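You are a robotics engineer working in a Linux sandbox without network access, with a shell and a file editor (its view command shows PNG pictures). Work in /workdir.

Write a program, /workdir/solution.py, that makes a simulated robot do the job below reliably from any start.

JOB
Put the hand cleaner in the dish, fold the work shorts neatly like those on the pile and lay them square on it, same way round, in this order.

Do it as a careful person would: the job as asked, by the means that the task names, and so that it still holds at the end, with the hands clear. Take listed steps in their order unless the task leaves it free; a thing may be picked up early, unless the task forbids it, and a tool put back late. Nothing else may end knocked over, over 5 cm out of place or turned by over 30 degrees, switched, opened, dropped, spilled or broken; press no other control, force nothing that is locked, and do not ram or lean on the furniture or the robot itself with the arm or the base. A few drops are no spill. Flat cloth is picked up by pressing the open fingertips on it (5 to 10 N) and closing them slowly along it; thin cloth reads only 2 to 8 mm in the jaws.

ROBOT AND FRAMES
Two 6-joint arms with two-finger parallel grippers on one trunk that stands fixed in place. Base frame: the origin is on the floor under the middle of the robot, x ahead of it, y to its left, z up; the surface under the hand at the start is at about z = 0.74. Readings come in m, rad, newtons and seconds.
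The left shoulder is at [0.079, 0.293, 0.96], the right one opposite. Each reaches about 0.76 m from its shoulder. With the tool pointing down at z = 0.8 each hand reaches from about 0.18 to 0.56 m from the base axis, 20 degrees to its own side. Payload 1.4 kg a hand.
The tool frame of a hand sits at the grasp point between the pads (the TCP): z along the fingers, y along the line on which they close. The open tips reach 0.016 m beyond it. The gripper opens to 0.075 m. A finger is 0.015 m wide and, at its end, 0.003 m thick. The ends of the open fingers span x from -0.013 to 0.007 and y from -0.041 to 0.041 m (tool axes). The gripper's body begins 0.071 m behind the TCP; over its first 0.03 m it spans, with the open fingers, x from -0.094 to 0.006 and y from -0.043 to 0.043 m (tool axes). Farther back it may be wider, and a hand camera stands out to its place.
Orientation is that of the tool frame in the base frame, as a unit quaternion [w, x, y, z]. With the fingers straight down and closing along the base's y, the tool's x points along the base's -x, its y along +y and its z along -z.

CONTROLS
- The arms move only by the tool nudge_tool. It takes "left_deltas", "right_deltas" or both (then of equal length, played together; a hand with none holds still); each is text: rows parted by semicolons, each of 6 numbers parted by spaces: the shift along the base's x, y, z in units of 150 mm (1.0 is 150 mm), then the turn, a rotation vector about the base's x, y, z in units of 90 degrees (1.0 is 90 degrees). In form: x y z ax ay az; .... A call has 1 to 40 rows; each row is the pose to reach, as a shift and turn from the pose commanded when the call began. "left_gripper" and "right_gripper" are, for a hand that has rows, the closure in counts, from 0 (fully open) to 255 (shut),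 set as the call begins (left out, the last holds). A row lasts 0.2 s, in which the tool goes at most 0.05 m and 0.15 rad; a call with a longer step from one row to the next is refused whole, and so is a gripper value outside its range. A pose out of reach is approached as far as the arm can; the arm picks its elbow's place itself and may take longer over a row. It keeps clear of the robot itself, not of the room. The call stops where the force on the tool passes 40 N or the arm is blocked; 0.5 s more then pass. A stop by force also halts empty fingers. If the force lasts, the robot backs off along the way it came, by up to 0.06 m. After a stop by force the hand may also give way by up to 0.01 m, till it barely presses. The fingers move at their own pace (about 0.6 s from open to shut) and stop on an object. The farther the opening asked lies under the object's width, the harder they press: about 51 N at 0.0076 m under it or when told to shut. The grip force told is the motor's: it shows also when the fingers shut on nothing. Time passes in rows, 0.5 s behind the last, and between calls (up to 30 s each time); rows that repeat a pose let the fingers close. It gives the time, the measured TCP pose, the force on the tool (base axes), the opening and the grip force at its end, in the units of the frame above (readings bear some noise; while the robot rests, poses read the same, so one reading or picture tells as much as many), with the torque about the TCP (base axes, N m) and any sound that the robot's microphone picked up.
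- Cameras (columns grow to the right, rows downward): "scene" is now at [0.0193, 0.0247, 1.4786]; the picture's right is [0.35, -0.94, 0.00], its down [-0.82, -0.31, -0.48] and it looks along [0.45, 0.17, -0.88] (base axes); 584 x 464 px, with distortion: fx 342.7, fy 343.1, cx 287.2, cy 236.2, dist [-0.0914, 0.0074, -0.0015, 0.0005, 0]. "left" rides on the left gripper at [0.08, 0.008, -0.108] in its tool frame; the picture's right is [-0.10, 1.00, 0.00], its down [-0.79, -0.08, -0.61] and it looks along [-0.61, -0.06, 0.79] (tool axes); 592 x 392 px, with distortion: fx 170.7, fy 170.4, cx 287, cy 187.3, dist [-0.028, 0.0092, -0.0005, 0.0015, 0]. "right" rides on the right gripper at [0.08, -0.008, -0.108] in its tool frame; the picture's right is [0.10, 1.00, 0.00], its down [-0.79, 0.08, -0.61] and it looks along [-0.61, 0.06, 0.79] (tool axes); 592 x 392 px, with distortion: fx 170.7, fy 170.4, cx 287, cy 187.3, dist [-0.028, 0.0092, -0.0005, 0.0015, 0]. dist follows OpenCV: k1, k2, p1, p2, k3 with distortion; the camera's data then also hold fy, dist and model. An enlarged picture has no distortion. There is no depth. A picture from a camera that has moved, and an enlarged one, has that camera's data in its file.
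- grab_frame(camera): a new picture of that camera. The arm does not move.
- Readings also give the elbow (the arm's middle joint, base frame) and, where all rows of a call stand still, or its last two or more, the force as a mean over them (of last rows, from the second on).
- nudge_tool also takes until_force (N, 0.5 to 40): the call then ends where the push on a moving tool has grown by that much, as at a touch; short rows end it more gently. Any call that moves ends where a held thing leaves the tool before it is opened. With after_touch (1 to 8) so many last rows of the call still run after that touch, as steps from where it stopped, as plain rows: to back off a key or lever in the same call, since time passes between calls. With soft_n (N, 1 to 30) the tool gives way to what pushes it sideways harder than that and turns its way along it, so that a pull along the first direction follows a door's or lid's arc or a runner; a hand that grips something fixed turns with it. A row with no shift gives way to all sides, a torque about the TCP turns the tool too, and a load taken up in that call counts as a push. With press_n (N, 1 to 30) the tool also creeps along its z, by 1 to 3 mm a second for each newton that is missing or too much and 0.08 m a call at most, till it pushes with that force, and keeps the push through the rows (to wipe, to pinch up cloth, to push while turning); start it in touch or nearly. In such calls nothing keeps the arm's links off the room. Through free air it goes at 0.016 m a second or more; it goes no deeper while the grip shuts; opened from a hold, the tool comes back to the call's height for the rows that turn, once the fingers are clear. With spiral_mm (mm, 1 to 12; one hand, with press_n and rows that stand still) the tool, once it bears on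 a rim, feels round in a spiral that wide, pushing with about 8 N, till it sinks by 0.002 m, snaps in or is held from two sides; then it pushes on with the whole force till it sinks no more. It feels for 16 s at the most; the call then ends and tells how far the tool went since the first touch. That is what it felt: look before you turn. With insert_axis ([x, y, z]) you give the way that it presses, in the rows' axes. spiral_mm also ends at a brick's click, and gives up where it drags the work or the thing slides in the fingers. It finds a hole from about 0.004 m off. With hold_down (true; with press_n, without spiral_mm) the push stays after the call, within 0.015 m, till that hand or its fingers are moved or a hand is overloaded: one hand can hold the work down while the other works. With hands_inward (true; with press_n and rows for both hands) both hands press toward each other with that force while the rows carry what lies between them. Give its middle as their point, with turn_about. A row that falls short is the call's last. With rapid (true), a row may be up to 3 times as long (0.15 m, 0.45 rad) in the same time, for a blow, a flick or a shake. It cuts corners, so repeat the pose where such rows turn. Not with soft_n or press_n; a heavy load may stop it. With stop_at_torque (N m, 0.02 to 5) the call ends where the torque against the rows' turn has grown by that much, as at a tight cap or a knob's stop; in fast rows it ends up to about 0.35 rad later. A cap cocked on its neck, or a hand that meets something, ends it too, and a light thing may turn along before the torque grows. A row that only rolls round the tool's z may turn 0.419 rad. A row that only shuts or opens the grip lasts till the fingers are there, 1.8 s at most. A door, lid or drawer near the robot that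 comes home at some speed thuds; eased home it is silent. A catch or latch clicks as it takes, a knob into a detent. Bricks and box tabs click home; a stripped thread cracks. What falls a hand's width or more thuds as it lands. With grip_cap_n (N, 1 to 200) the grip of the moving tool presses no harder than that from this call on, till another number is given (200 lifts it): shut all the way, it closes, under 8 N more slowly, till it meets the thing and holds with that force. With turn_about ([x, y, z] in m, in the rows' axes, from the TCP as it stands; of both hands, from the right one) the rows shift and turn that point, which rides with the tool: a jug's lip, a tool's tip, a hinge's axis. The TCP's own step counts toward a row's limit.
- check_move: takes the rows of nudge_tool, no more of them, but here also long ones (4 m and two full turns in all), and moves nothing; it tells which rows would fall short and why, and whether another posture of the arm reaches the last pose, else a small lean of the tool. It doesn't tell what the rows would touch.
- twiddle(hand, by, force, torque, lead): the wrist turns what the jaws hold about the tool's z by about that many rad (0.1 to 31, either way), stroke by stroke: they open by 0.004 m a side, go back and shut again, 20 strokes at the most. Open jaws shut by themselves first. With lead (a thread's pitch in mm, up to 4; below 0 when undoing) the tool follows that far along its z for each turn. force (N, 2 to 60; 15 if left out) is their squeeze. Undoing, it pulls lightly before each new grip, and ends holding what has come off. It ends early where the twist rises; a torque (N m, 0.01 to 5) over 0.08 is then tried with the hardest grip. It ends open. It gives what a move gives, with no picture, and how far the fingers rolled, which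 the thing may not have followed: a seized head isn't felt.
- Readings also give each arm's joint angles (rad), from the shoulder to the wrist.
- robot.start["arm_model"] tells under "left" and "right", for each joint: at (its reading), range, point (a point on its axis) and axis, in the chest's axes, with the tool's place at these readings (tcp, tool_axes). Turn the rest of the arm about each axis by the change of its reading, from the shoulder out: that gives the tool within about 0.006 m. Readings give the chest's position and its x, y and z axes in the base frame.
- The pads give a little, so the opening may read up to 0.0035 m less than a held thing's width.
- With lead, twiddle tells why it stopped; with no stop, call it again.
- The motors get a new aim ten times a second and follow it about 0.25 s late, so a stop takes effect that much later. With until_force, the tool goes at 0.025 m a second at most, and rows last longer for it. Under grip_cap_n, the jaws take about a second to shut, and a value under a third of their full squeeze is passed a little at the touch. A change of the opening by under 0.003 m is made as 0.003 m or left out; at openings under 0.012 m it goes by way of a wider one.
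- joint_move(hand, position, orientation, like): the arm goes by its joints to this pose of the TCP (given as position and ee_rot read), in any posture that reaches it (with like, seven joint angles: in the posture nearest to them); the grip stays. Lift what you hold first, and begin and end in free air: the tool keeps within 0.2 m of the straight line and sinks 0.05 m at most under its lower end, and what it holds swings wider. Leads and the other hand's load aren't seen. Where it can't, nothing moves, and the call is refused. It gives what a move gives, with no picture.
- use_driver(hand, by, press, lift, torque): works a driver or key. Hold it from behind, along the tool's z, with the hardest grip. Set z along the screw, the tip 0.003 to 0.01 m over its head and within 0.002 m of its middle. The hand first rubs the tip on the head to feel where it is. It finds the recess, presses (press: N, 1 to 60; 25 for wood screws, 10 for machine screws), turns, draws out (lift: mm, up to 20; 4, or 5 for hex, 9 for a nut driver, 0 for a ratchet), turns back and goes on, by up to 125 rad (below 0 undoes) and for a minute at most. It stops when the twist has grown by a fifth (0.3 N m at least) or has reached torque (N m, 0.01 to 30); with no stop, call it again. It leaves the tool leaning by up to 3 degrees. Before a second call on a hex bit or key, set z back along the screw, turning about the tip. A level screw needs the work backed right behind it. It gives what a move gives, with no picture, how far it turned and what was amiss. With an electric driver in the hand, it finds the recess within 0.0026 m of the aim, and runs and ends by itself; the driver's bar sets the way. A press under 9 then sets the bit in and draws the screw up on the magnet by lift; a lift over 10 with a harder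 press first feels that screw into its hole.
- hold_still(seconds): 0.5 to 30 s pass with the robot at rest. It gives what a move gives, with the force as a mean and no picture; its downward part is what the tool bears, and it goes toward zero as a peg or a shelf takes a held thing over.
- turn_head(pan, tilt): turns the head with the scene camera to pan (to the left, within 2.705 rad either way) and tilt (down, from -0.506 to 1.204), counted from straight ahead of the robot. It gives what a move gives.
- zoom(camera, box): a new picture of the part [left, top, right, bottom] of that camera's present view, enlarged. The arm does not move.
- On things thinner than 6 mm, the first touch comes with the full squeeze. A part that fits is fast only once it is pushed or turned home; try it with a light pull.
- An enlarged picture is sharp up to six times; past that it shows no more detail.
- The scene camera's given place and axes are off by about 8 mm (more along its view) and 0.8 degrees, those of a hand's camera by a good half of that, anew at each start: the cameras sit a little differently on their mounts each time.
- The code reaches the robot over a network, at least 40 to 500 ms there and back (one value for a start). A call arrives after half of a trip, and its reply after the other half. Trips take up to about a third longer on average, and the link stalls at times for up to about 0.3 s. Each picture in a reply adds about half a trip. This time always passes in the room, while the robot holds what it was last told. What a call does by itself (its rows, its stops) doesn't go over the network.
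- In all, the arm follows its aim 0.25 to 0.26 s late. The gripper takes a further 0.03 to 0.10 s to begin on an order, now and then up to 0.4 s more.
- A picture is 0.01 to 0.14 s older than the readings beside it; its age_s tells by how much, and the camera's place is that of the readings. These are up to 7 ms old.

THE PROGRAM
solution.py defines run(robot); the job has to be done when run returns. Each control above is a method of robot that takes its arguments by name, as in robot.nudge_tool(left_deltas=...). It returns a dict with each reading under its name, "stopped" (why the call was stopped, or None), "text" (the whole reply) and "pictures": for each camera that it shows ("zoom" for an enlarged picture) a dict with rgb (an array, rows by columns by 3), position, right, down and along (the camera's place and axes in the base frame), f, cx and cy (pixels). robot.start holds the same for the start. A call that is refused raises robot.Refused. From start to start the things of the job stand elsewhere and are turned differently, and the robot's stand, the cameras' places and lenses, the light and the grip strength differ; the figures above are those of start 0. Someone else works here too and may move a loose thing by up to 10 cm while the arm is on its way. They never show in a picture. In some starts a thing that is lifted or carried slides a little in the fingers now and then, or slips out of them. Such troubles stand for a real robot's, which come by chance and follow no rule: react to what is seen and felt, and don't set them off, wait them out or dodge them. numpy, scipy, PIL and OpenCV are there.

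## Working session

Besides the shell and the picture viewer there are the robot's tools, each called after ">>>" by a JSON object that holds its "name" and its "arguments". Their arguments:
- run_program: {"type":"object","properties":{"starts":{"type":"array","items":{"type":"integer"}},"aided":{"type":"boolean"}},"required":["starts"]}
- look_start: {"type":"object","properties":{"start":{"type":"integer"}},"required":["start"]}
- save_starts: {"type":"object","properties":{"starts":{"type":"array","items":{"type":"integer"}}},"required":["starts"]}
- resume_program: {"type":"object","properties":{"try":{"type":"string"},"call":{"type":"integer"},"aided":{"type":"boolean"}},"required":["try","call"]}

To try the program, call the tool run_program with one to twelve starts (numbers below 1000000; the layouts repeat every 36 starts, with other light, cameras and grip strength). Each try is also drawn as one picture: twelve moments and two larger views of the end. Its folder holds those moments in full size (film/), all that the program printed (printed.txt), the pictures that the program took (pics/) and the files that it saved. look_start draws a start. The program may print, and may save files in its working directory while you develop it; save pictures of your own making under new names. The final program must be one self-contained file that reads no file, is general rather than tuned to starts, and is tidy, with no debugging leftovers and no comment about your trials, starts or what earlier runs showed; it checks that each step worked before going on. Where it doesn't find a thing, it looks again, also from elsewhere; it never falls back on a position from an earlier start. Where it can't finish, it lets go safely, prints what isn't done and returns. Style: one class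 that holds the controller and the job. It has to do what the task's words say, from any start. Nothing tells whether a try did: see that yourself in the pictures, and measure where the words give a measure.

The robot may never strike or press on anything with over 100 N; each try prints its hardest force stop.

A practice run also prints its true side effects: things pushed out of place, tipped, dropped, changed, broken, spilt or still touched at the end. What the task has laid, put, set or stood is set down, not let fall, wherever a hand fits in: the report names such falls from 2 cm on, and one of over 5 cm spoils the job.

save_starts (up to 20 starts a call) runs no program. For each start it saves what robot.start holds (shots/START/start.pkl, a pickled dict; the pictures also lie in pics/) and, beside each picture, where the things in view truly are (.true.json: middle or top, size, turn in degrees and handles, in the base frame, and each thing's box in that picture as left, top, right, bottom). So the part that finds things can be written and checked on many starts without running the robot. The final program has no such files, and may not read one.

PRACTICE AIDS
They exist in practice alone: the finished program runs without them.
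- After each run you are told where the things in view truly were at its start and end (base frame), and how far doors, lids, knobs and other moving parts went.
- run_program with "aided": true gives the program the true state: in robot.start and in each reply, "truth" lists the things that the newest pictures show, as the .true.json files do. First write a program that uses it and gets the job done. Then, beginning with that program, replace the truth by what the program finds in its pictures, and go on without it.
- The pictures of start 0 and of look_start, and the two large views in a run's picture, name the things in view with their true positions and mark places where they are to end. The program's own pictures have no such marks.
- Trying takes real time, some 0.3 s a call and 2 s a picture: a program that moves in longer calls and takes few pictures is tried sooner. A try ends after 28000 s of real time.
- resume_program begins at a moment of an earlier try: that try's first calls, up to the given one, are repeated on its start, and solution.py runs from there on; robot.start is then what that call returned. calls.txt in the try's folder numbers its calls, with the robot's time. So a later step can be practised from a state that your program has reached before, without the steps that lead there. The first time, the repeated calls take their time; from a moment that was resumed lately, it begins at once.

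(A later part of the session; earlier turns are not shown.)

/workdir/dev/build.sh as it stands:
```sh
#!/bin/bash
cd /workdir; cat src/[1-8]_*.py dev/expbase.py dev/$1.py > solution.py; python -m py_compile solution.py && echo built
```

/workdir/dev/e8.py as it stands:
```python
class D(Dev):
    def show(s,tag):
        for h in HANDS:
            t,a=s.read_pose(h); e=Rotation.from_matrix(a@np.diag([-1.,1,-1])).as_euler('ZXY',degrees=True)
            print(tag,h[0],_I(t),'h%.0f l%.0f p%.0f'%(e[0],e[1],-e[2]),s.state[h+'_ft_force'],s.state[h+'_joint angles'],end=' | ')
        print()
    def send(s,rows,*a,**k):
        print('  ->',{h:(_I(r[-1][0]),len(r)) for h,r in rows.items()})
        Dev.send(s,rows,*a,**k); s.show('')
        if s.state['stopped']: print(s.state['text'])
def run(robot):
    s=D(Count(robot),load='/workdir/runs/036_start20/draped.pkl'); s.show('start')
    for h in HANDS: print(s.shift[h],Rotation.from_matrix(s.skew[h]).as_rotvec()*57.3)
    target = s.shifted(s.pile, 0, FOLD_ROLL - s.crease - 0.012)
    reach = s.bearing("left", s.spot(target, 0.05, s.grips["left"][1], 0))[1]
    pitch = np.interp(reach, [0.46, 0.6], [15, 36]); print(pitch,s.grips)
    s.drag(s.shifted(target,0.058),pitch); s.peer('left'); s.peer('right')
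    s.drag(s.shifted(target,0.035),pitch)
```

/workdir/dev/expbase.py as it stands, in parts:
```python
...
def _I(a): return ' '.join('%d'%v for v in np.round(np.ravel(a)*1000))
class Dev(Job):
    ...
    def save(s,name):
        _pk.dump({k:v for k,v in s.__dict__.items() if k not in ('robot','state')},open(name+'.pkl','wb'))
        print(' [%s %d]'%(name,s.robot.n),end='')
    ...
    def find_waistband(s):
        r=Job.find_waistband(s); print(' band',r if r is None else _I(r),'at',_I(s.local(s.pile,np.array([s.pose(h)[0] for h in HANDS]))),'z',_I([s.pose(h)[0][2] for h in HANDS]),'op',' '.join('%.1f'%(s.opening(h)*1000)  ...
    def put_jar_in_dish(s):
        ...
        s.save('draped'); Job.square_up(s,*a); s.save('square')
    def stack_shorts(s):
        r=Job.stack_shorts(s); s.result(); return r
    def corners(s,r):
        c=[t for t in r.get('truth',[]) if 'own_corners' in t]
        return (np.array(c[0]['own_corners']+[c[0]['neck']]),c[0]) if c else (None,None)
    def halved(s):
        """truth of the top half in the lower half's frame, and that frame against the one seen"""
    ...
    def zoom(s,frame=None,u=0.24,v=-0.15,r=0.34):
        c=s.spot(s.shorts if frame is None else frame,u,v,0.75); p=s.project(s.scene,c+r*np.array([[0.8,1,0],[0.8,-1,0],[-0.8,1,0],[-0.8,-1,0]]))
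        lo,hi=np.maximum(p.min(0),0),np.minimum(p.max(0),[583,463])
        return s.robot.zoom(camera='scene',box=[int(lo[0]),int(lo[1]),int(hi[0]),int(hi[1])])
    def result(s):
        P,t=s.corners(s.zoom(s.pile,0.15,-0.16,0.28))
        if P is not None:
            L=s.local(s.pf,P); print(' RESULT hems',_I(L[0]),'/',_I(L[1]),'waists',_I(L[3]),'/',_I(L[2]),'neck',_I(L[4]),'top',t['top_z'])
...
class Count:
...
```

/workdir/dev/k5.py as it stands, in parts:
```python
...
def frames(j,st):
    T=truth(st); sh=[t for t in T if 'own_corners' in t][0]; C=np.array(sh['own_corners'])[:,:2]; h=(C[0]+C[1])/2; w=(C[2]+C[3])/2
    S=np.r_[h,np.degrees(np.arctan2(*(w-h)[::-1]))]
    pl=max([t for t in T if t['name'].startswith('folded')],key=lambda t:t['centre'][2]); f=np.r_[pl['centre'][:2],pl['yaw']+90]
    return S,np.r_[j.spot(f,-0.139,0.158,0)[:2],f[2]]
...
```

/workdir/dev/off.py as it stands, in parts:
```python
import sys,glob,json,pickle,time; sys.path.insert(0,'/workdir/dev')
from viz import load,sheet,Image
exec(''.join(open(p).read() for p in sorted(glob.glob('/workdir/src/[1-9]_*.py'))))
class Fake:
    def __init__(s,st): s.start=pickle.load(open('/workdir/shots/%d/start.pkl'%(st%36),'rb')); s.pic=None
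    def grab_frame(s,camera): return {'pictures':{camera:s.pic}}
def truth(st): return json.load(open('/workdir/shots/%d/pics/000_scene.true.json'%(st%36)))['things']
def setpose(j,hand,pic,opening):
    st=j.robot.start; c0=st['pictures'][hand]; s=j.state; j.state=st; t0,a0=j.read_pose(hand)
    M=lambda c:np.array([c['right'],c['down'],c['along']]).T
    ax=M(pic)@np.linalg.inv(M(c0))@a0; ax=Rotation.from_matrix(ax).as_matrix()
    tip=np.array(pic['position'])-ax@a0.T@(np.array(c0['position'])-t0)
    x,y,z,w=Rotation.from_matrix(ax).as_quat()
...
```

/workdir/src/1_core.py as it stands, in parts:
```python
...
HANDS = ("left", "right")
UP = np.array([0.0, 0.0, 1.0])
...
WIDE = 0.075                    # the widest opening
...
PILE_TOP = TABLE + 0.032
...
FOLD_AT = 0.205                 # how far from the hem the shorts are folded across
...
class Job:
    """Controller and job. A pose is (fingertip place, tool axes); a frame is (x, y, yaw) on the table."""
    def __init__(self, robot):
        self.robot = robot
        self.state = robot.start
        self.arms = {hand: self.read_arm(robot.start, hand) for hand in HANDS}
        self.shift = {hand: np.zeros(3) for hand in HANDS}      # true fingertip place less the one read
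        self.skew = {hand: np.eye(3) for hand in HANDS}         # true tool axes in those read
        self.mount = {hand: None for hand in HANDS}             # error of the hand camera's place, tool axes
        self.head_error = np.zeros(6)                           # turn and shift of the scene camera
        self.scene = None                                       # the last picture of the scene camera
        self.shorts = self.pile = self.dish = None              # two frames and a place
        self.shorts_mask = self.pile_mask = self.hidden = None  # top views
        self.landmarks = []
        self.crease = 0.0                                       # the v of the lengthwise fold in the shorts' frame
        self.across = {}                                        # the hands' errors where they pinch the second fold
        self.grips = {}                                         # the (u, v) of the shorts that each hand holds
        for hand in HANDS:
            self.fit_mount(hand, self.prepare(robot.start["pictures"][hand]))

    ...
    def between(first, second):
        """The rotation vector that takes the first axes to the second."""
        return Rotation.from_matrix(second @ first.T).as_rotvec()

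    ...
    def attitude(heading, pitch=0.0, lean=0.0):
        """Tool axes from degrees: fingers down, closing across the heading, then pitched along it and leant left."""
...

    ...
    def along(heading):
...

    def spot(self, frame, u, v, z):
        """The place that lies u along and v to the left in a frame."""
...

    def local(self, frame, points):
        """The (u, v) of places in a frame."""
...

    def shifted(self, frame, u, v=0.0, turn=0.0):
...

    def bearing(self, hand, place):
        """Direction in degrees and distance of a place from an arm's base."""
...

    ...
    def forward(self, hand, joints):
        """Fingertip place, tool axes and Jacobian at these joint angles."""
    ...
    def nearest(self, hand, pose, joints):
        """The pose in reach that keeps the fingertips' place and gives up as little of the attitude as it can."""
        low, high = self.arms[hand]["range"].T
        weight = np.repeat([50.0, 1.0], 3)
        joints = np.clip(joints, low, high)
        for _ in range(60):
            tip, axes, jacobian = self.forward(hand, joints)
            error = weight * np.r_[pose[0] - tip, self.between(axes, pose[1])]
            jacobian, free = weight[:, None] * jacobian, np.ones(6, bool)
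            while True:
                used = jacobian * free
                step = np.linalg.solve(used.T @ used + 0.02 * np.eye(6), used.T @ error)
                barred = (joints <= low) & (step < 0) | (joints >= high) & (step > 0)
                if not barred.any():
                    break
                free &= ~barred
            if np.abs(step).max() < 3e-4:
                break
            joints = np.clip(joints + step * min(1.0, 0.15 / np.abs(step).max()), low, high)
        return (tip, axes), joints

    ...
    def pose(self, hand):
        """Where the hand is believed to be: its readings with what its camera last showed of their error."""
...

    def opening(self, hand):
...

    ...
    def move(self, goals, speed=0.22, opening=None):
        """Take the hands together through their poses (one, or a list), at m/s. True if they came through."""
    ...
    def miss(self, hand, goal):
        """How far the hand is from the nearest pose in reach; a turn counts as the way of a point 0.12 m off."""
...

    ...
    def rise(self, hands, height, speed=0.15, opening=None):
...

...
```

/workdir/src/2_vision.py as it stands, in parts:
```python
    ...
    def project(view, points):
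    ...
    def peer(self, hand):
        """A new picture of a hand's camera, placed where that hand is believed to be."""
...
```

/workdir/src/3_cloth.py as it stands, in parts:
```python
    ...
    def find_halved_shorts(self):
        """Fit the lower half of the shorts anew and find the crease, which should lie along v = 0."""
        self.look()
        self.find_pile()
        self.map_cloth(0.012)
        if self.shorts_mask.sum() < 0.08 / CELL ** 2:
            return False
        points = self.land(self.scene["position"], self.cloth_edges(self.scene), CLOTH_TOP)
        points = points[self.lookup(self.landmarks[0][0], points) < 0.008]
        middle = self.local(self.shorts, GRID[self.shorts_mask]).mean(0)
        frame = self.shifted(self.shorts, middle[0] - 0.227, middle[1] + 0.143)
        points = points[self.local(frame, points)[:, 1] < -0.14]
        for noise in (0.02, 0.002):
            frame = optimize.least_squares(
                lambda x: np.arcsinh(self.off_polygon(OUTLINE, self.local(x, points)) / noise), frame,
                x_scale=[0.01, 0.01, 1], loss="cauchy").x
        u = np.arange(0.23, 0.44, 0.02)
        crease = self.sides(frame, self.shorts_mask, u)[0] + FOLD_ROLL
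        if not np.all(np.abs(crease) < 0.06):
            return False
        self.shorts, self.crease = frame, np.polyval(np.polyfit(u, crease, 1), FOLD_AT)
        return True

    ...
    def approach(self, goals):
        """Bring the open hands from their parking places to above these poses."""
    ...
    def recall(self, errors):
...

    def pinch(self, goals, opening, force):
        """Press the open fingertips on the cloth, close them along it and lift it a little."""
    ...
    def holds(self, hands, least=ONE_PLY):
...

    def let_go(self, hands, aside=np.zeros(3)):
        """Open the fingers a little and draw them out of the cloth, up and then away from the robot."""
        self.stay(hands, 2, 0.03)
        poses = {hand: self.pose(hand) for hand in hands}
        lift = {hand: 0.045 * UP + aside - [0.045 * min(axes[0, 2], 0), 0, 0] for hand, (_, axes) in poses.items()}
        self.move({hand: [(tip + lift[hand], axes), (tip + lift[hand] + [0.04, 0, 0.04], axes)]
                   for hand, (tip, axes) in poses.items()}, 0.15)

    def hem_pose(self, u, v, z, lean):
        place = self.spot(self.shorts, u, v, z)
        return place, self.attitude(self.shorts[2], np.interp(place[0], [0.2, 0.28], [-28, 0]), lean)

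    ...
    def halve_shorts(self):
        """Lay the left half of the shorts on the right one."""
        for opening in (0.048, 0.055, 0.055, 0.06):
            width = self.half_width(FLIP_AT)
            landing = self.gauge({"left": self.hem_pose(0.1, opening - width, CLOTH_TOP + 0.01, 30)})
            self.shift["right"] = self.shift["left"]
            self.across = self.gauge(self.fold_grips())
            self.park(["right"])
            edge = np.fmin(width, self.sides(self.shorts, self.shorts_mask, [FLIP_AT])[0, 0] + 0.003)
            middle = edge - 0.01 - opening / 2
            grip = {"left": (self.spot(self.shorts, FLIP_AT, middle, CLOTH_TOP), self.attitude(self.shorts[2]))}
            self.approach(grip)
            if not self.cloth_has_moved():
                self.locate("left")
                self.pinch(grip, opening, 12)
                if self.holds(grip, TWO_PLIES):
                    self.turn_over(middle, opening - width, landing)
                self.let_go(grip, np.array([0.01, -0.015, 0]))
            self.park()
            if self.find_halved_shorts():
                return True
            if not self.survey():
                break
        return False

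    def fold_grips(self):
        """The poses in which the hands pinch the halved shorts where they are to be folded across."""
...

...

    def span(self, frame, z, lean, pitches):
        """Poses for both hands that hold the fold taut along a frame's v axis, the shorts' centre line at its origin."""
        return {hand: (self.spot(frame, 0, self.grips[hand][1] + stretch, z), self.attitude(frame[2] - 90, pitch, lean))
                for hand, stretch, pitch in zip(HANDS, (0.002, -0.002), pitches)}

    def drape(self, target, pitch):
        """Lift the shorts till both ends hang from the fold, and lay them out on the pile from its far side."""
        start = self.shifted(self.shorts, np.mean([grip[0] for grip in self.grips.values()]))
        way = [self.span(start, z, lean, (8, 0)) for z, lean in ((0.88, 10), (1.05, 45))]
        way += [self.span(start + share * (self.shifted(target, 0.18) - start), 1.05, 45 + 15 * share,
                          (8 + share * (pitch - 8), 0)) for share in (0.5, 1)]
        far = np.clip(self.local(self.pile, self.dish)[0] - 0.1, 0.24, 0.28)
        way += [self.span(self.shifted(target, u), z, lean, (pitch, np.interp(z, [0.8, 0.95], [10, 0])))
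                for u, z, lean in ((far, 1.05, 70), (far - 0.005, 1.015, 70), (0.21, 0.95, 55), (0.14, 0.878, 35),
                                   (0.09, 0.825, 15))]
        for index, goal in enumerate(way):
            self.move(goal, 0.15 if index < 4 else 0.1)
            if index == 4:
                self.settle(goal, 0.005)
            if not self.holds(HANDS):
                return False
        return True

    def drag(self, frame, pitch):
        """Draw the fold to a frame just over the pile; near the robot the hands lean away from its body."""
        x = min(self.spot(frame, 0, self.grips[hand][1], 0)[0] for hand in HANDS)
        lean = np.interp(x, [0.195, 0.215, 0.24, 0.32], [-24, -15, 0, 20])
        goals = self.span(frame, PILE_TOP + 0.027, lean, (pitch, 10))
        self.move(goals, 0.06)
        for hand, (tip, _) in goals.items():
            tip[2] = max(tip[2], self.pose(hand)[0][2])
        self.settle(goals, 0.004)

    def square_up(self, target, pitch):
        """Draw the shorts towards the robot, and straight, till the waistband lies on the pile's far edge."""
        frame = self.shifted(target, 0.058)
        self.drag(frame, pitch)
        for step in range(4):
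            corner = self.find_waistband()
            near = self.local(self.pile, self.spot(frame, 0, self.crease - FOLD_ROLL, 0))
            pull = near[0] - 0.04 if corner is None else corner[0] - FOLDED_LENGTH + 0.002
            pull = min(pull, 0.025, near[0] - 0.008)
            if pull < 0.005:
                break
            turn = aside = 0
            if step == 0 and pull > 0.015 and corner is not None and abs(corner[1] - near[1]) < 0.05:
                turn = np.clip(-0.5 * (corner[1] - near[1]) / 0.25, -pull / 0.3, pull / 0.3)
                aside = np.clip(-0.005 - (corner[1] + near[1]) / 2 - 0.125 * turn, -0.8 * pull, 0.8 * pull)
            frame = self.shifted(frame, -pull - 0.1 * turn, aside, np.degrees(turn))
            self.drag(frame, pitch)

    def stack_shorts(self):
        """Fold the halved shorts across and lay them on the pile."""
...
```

View /workdir/pics/a.png

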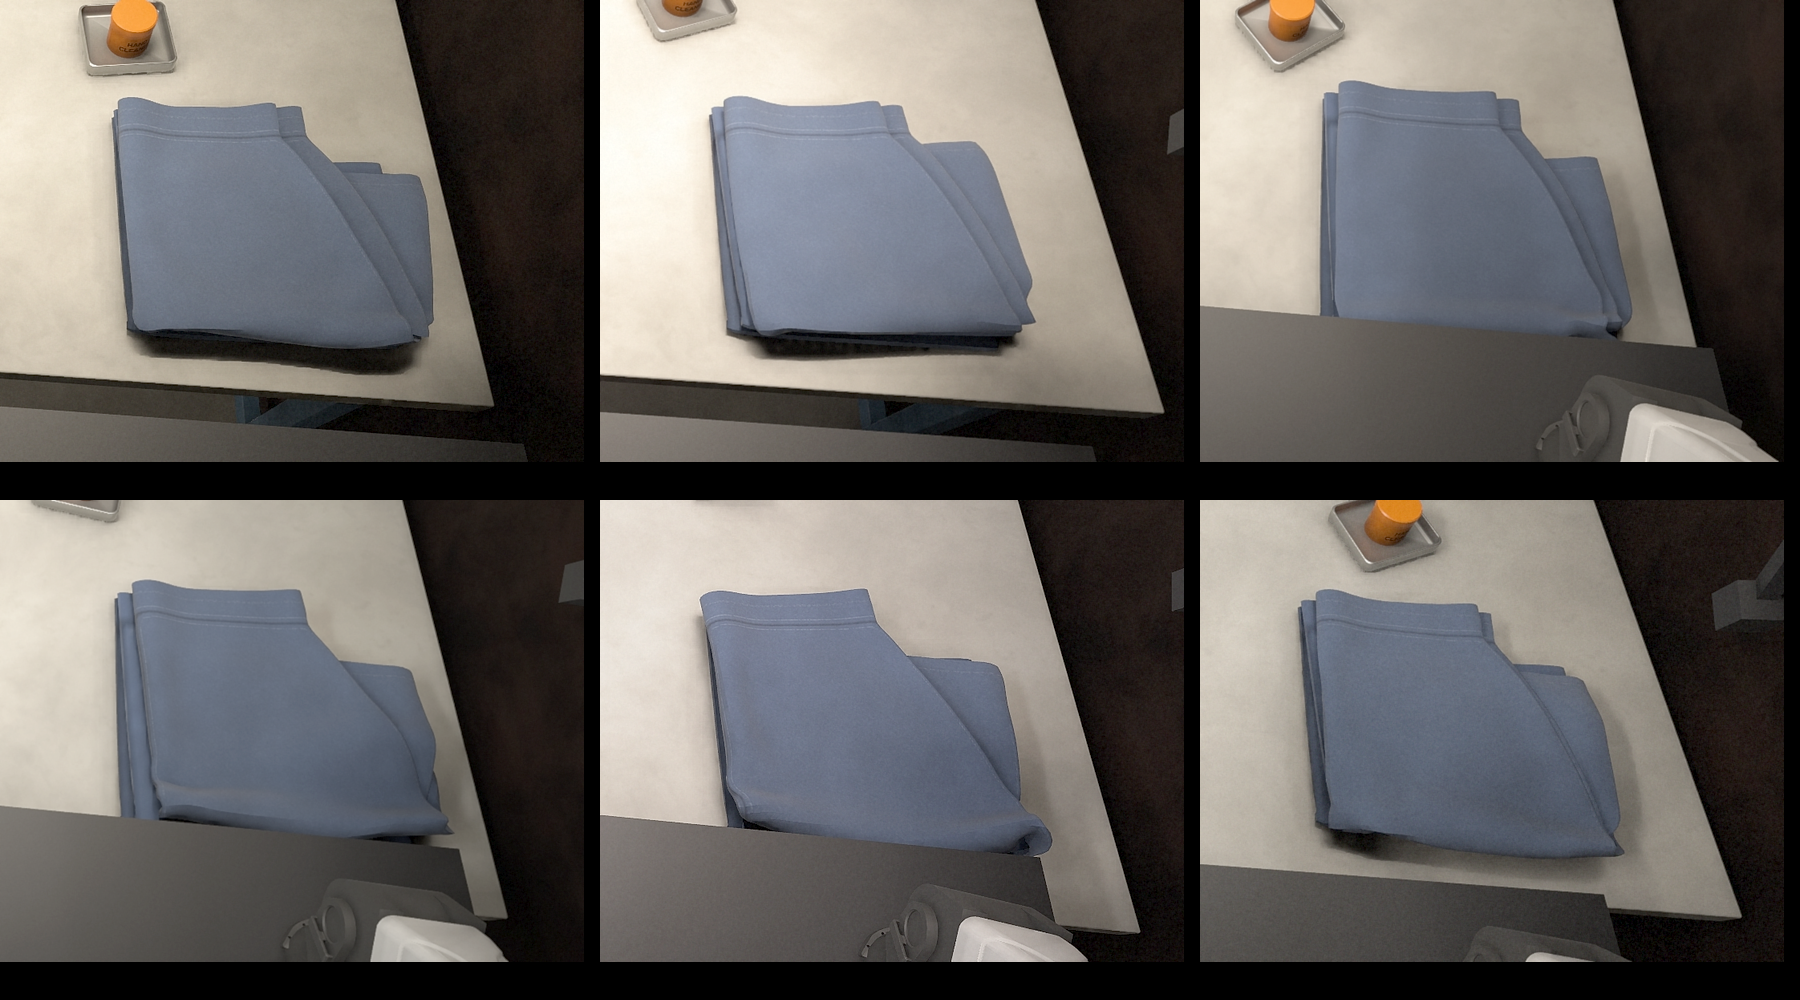

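```bash
cd /workdir; grep -h -o "right hand out of reach.*" runs/036_start4/printed.txt | head -2; python - <<'E'
p='src/1_core.py'; s=open(p).read()
s=s.replace('''        """The pose in reach that keeps the fingertips' place and gives up as little of the attitude as it can."""
        low, high = self.arms[hand]["range"].T
        weight = np.repeat([50.0, 1.0], 3)
''','''        """The pose in reach that keeps the fingertips' place and gives up little of the attitude, its lean last."""
        low, high = self.arms[hand]["range"].T
        lean = np.r_[0, 0, 0, np.cross(pose[1][:, 1], UP)]
        weight = np.diag([50.0, 50, 50, 1, 1, 1]) + 3 * np.outer(lean, lean)
''').replace("error = weight * np.r_","error = weight @ np.r_").replace("weight[:, None] * jacobian","weight @ jacobian")
open(p,'w').write(s)
E
cd dev; cat > t14.py <<'E'
from off import *
from k5 import frames
def eul(a):
    e=Rotation.from_matrix(a@np.diag([-1.,1,-1])).as_euler('ZXY',degrees=True); return np.array([e[0],e[1],-e[2]]).round()
for st in (4,10,0,12,16,13,31,11,35):
    j=Job(Fake(st)); S,P=frames(j,st); j.shorts=S
    if st==4: print(j.arms['right']['range'])
    g=j.fold_grips()['right']; print(st,np.round(j.bearing('right',g[0]),3),end=' ')
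    for p in (0,-10,-20,-30):
        for dz in (0,0.06):
            (t,a),q=j.nearest('right',(g[0]+dz*UP,j.attitude(S[2]-90,p)),np.array([0.5,0.5,1.4,1.0,1.57,1.5]))
            print(eul(a)-[round(S[2])-90,0,0],q.round(2) if p==0 and dz==0 else '',end=' ')
    print()
E
python t14.py
```

```text
right hand out of reach, approached as far as the arm can: row 25 (row 25: joint 4 at its end (1 is at the shoulder); sh
right hand out of reach, approached as far as the arm can: row 3 (row 3: joint 4 at its end (1 is at the shoulder); shor
[[-2.49309  2.92942]
 [-1.44589  1.96949]
 [ 0.7      2.75   ]
 [-1.44589  1.44589]
 [ 0.12491  3.01669]
 [-1.96949  1.96949]]
4 [42.064  0.588] [  8.   3. -19.] [0.58 1.3  0.7  0.96 1.29 1.97] [  8.   3. -21.]  [  8.   2. -22.]  [  8.   2. -24.]  [  8.   1. -24.]  [  7.   1. -27.]  [  7.   0. -30.]  [  7.   0. -30.]  
10 [40.839  0.582] [  6.   2. -17.] [0.57 1.3  0.7  1.   1.32 1.97] [  6.   3. -19.]  [  6.   1. -19.]  [  6.   2. -22.]  [  5.   0. -22.]  [  5.   0. -24.]  [  5.   0. -30.]  [  5.   0. -30.]  
0 [41.75   0.572] [  8.   2. -12.] [0.6  1.28 0.7  1.05 1.38 1.97] [  7.   2. -15.]  [  7.   1. -15.]  [  7.   1. -18.]  [  6.   0. -21.]  [  6.   0. -21.]  [  5.   0. -30.]  [  5.   0. -30.]  
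12 [42.364  0.562] [10.  1. -9.] [0.62 1.27 0.7  1.09 1.44 1.97] [ 10.   2. -12.]  [  9.   0. -12.]  [  9.   0. -14.]  [  8.   0. -21.]  [  8.   0. -21.]  [  7.   0. -30.]  [  7.   0. -30.]  
16 [36.974  0.548] [ 6.  0. -4.] [0.55 1.26 0.7  1.15 1.51 1.97] [ 5.  1. -7.]  [  4.   0. -11.]  [  4.   0. -11.]  [  2.  -0. -20.]  [  2.  -0. -20.]  [  1.  -0. -30.]  [  1.  -0. -30.]  
13 [46.983  0.524] [14.  0. -3.] [0.72 1.11 1.   1.   1.52 1.97] [14.  0. -3.]  [ 11.   0. -12.]  [ 11.   0. -12.]  [ 10.   0. -21.]  [ 10.   0. -21.]  [  8.   0. -31.]  [  8.   0. -31.]  
31 [47.482  0.52 ] [14.  0. -4.] [0.73 1.09 1.05 0.98 1.52 1.97] [14.  0. -4.]  [ 12.   0. -12.]  [ 12.   0. -12.]  [ 10.   0. -21.]  [ 10.   0. -21.]  [  9.   0. -31.]  [  9.   0. -31.]  
11 [32.562  0.519] [ 2. -0. -1.] [0.49 1.11 0.98 1.04 1.56 1.97] [ 2. -0. -1.]  [  0.   0. -10.]  [  0.   0. -10.]  [  0.   0. -20.]  [  0.  -0. -20.]  [  0.   0. -30.]  [  0.  -0. -30.]  
35 [32.562  0.519] [ 2. -0. -1.] [0.49 1.11 0.98 1.04 1.56 1.97] [ 2. -0. -1.]  [  0.   0. -10.]  [  0.   0. -10.]  [  0.   0. -20.]  [  0.  -0. -20.]  [  0.   0. -30.]  [  0.  -0. -30.]  
```

```bash
cd /workdir; cat > dev/show.py <<'E'
class D0(Dev):
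    verbose=HANDS
    def show(s,tag):
        for h in s.verbose:
            t,a=s.pose(h); e=Rotation.from_matrix(a@np.diag([-1.,1,-1])).as_euler('ZXY',degrees=True)
            print(tag,h[0],_I(s.local(s.shorts,t)),'z%d'%(t[2]*1000),'h%.0f l%.0f p%.0f'%(e[0],e[1],-e[2]),'F',np.round(s.state[h+'_ft_force']).astype(int),'el %.2f'%s.state[h+'_joint angles'][3],'op%.1f'%(s.opening(h)*1000),end=' | ')
        print()
    def send(s,rows,*a,**k):
        Dev.send(s,rows,*a,**k); s.show('P' if 'press_n' in k else ' ')
E
cat dev/show.py > dev/e8.py; cat >> dev/e8.py <<'E'
class D(D0):
    verbose=['right']
    def stay(s,hands,rows,opening=None,**k):
        D0.stay(s,hands,rows,opening,**k)
        if 'press_n' in k: s.peer('right')
def run(robot):
    s=D(Count(robot),load='/workdir/runs/036_start10/half.pkl'); s.recall(s.across)
    for h in HANDS: print(s.shift[h],Rotation.from_matrix(s.skew[h]).as_rotvec()*57.3)
    g={'right':s.fold_grips()['right']}; s.approach(g); s.peer('right'); s.pinch(g,WIDE,12); s.peer('right')
E
dev/build.sh e8
```

```text
built
```

>>> {"name": "resume_program", "arguments": {"try": "036_start10", "call": 64}}

```text
start 10: the program ran to its end; ended at 120 s after 11 calls; force stops 0; side effects: work shorts is still touched; picture: runs/038_start10/film.png
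truly, at the start (base frame, m): hand cleaner middle [0.42, -0.219, 0.798], turned -90.0 degrees; dish top [0.686, -0.098, 0.744], turned -111.0 degrees; blue work shorts middle [0.514, 0.341, 0.743], its own corners (two of the hem, then the upper outer ends) [[0.253, 0.639, 0.746], [0.301, 0.007, 0.746], [0.77, 0.162, 0.747], [0.739, 0.553, 0.751]], the middle of its top edge [0.755, 0.359, 0.742], 100% lying open; folded blue shorts middle [0.423, -0.263, 0.764], turned -89.0 degrees; folded blue shorts middle [0.404, -0.266, 0.748], turned -92.0 degrees; dish middle [0.686, -0.098, 0.75], turned -111.0 degrees
truly, at the end (base frame, m): hand cleaner middle [0.692, -0.101, 0.77], turned -88.0 degrees; dish top [0.686, -0.098, 0.744], turned -111.0 degrees; blue work shorts middle [0.529, 0.203, 0.746], its own corners (two of the hem, then the upper outer ends) [[0.368, 0.001, 0.764], [0.369, -0.003, 0.742], [0.76, 0.164, 0.744], [0.753, 0.166, 0.757]], the middle of its top edge [0.746, 0.355, 0.755], 46% lying open; dish middle [0.686, -0.098, 0.75], turned -111.0 degrees; folded blue shorts middle [0.404, -0.266, 0.748], turned -92.0 degrees; folded blue shorts middle [0.423, -0.263, 0.764], turned -89.0 degrees
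[ 0.003 -0.015  0.003] [ 1.093 -2.794 -1.077]
[ 0.002 -0.017  0.002] [-0.664  1.345  0.291]
  r 206 -259 z818 h-80 l2 p-21 F [-4 -4 -1] el 0.65 op75.0 | 
  r 205 -258 z767 h-80 l3 p-19 F [-5 -4  2] el 0.70 op75.0 | 
  r 206 -258 z765 h-80 l3 p-19 F [6 4 0] el 0.70 op75.0 | 
  r 205 -256 z748 h-79 l3 p-19 F [-7 -6  5] el 0.67 op75.0 | 
P r 207 -252 z747 h-79 l3 p-20 F [-3 -3  7] el 0.67 op75.0 | 
P r 224 -233 z744 h-79 l7 p-25 F [-6 -5 14] el 0.60 op8.0 | 
  r 223 -235 z745 h-79 l8 p-27 F [9 5 5] el 0.74 op8.0 | 
 pinch 8.0;
```

```bash
cd /workdir; cat dev/show.py > dev/e8.py; cat >> dev/e8.py <<'E'
class D(D0):
    def stay(s,hands,rows,opening=None,**k):
        D0.stay(s,hands,rows,opening,**k)
        if 'press_n' in k: s.peer('right'); print([l for l in s.state['text'].split('\n') if 'press' in l])
    def nearest(s, hand, pose, joints):
        low, high = s.arms[hand]["range"].T
        weight = np.repeat([50.0, 1.0], 3)
        joints = np.clip(joints, low, high)
        for _ in range(60):
            tip, axes, jacobian = s.forward(hand, joints)
            error = weight * np.r_[pose[0] - tip, s.between(axes, pose[1])]
            jacobian, free = weight[:, None] * jacobian, np.ones(6, bool)
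            while True:
                used = jacobian * free
                step = np.linalg.solve(used.T @ used + 0.02 * np.eye(6), used.T @ error)
                barred = (joints <= low) & (step < 0) | (joints >= high) & (step > 0)
                if not barred.any():
                    break
                free &= ~barred
            if np.abs(step).max() < 3e-4:
                break
            joints = np.clip(joints + step * min(1.0, 0.15 / np.abs(step).max()), low, high)
        return (tip, axes), joints
def run(robot):
    s=D(Count(robot),load='/workdir/runs/036_start10/half.pkl'); s.recall(s.across)
    g=s.fold_grips(); s.approach(g); s.pinch(g,WIDE,12); s.peer('right')
E
dev/build.sh e8
```

```text
built
```

>>> {"name": "resume_program", "arguments": {"try": "036_start10", "call": 64}}

```text
start 10: the program ran to its end; ended at 123 s after 13 calls; force stops 0; side effects: work shorts is still touched; picture: runs/039_start10/film.png
truly, at the start (base frame, m): hand cleaner middle [0.42, -0.219, 0.798], turned -90.0 degrees; dish top [0.686, -0.098, 0.744], turned -111.0 degrees; blue work shorts middle [0.514, 0.341, 0.743], its own corners (two of the hem, then the upper outer ends) [[0.253, 0.639, 0.746], [0.301, 0.007, 0.746], [0.77, 0.162, 0.747], [0.739, 0.553, 0.751]], the middle of its top edge [0.755, 0.359, 0.742], 100% lying open; folded blue shorts middle [0.423, -0.263, 0.764], turned -89.0 degrees; folded blue shorts middle [0.404, -0.266, 0.748], turned -92.0 degrees; dish middle [0.686, -0.098, 0.75], turned -111.0 degrees
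truly, at the end (base frame, m): hand cleaner middle [0.692, -0.101, 0.77], turned -88.0 degrees; dish top [0.686, -0.098, 0.744], turned -111.0 degrees; blue work shorts middle [0.528, 0.212, 0.747], its own corners (two of the hem, then the upper outer ends) [[0.349, 0.034, 0.774], [0.333, 0.019, 0.742], [0.759, 0.191, 0.744], [0.752, 0.193, 0.758]], the middle of its top edge [0.717, 0.377, 0.759], 44% lying open; dish middle [0.686, -0.098, 0.75], turned -111.0 degrees; folded blue shorts middle [0.404, -0.266, 0.748], turned -92.0 degrees; folded blue shorts middle [0.423, -0.263, 0.764], turned -89.0 degrees
  l 203 -40 z810 h-85 l-1 p10 F [ 8 -1 -1] el 1.55 op74.8 |   r 207 -262 z817 h-77 l10 p-7 F [-3 -2  1] el 0.64 op75.0 | 
  l 210 -39 z777 h-85 l2 p8 F [0 2 2] el 1.64 op74.8 |   r 208 -258 z768 h-77 l10 p-7 F [-2 -2  2] el 0.69 op75.0 | 
  l 200 -38 z760 h-84 l-1 p8 F [-5  1  2] el 1.65 op74.8 |   r 207 -257 z766 h-76 l9 p-7 F [1 0 1] el 0.70 op75.0 | 
  l 205 -39 z763 h-85 l-0 p8 F [-5  1  1] el 1.63 op74.8 |   r 204 -259 z760 h-76 l9 p-7 F [-3 -2  1] el 0.72 op75.0 | 
  l 205 -39 z763 h-85 l-0 p8 F [-4  1  0] el 1.63 op74.8 |   r 203 -258 z761 h-76 l9 p-7 F [ 8  6 -1] el 0.70 op75.0 | 
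  l 205 -39 z763 h-85 l-0 p8 F [-4  0  0] el 1.63 op74.8 |   r 203 -259 z759 h-76 l9 p-7 F [ 9  6 -1] el 0.71 op75.0 | 
  l 208 -39 z747 h-85 l0 p8 F [-4  0  6] el 1.63 op74.6 |   r 206 -256 z751 h-76 l9 p-7 F [-4 -4  4] el 0.71 op75.0 | 
P l 209 -39 z746 h-85 l0 p8 F [-4  0 10] el 1.63 op74.4 | P r 208 -253 z750 h-77 l10 p-8 F [-5 -5  6] el 0.71 op75.0 | 
[]
P l 221 -39 z745 h-85 l3 p7 F [-2 -1 14] el 1.62 op10.8 | P r 228 -238 z743 h-77 l14 p-11 F [-8 -7 12] el 0.69 op3.2 | 
[]
  l 219 -39 z748 h-85 l3 p7 F [6 0 1] el 1.62 op10.6 |   r 226 -238 z745 h-77 l14 p-11 F [9 7 3] el 0.71 op3.2 | 
 pinch 10.6 3.2;
```

```bash
cd /workdir; python - <<'E'
p='src/1_core.py'; s=open(p).read()
s=s.replace("+ 3 * np.outer(lean, lean)","+ 6 * np.outer(lean, lean)")
s=s.replace('''        self.grips = {}  ''','''        self.slack = 0.0                                        # what the hands yield of the way between them
        self.grips = {}  ''')
open(p,'w').write(s)
p='src/3_cloth.py'; s=open(p).read()
s=s.replace('''        u = np.arange(0.23, 0.44, 0.02)
        crease =''','''        if abs(frame[2] - self.shorts[2]) < 5:
            frame = self.shifted(self.shifted(frame, FOLD_AT, -0.2, self.shorts[2] - frame[2]), -FOLD_AT, 0.2)
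        u = np.arange(0.23, 0.44, 0.02)
        crease =''')
s=s.replace('''"""Fit the lower half of the shorts anew and find the crease, which should lie along v = 0."""''','''"""Fit the lower half of the shorts anew, which slides but hardly turns, and find the crease near v = 0."""''')
i=s.index('    def let_go'); j=s.index('    def hem_pose')
s=s[:i]+'''    def let_go(self, hands, aside=np.zeros(3)):
        """Open the fingers a little, draw them out of the cloth lengthwise and lift them away from the robot."""
        self.stay(hands, 2, 0.028)
        poses = {hand: self.pose(hand) for hand in hands}
        self.move({hand: [(tip - 0.045 * axes[:, 2] + aside + rise, axes) for rise in ([0, 0, 0], [0.04, 0, 0.04])]
                   for hand, (tip, axes) in poses.items()}, 0.12)

'''+s[j:]
s=s.replace("self.let_go(grip, np.array([0.01, -0.015, 0]))","self.let_go(grip, 0.03 * self.along(self.shorts[2] - 90) - 0.01 * UP)")
i=s.index('    def span('); j=s.index('    def square_up')
s=s[:i]+'''    def span(self, frame, z, lean, pitches):
        """Poses in which the hands hold the fold along a frame's v axis: taut, but not pulling against each other."""
        way = self.pose("left")[0] - self.pose("right")[0]
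        whole, present = self.grips["left"][1] - self.grips["right"][1] + 0.004, np.linalg.norm(way)
        pull = min(-way @ self.state["left_ft_force"], way @ self.state["right_ft_force"]) / present
        half = np.clip(present + np.clip(0.001 * (4 - pull), -0.01, 0.004), whole - 0.03, whole) / 2
        middle = (self.grips["left"][1] + self.grips["right"][1]) / 2
        return {hand: (self.spot(frame, 0, middle + side * half, z), self.attitude(frame[2] - 90, pitch, lean))
                for hand, side, pitch in zip(HANDS, (1, -1), pitches)}

    def drape(self, target, pitch):
        """Lift the shorts till both ends hang from the fold, and lay them out on the pile from its far side."""
        start = self.shifted(self.shorts, np.mean([grip[0] for grip in self.grips.values()]))
        over = self.shifted(target, 0.18)
        far = np.clip(self.local(self.pile, self.dish)[0] - 0.1, 0.24, 0.28)
        way = [(start, 0.88, 10, 0), (start, 1.05, 45, 0), ((start + over) / 2, 1.05, 52, 0.5), (over, 1.05, 60, 1)]
        way += [(self.shifted(target, u), z, lean, 1) for u, z, lean in (
            (far, 1.05, 70), (far, 1.05, 70), (far - 0.005, 1.015, 70), (0.21, 0.95, 55), (0.14, 0.878, 35),
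            (0.09, 0.825, 15))]
        for frame, z, lean, share in way:
            pitches = 8 + share * (pitch - 8), share * np.interp(z, [0.8, 0.95], [10, 0])
            self.move(self.span(frame, z, lean, pitches), 0.15 if z > 1.04 else 0.1)
            if not self.holds(HANDS):
                return False
        return True

    def drag(self, frame, pitch):
        """Draw the fold to a frame just over the pile; near the robot the hands lean away from its body."""
        x = min(self.spot(frame, 0, self.grips[hand][1], 0)[0] for hand in HANDS)
        lean = np.interp(x, [0.195, 0.215, 0.24, 0.32], [-18, -5, 8, 35])
        for _ in range(4):
            goals = self.span(frame, PILE_TOP + 0.025, lean, (pitch, 10))
            if max(self.miss(hand, goal) for hand, goal in goals.items()) < 0.005 or not self.move(goals, 0.06):
                break

'''+s[j:]
open(p,'w').write(s)
p='src/1_core.py'; s=open(p).read()
s=s.replace('''        self.slack = 0.0                                        # what the hands yield of the way between them
''','')
open(p,'w').write(s)
p='dev/expbase.py'; s=open(p).read()
s=s.replace('''    def stack_shorts(s):
        r=Job.stack_shorts(s); s.result(); return r
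''','''    def stack_shorts(s):
        r=Job.stack_shorts(s); s.result(); s.save('end'); s.side(); return r
    def side(s):
        g=(s.spot(s.pile,0.075,0.07,0.80),s.attitude(s.pile[2]-90,38)); s.move({'left':[(np.array([0.38,0.3,1.0]),s.attitude(0,25)),(g[0]+[0.03,0.05,0.1],g[1]),g]},opening=WIDE)
        v=s.peer('left'); p=s.project(v,s.spot(s.pile,0.03,-0.1,0.79)); s.robot.zoom(camera='left',box=[int(p[0]-75),int(p[1]-45),int(p[0]+75),int(p[1]+45)]); s.rise(['left'],0.1)
''').replace("'op',' '.join('%.1f'%(s.opening(h)*1000) for h in HANDS),end=';')","'Fy %d %d'%(s.state['left_ft_force'][1],s.state['right_ft_force'][1]),end=';')")
open(p,'w').write(s)
E
dev/build.sh f1
```

```text
built
```

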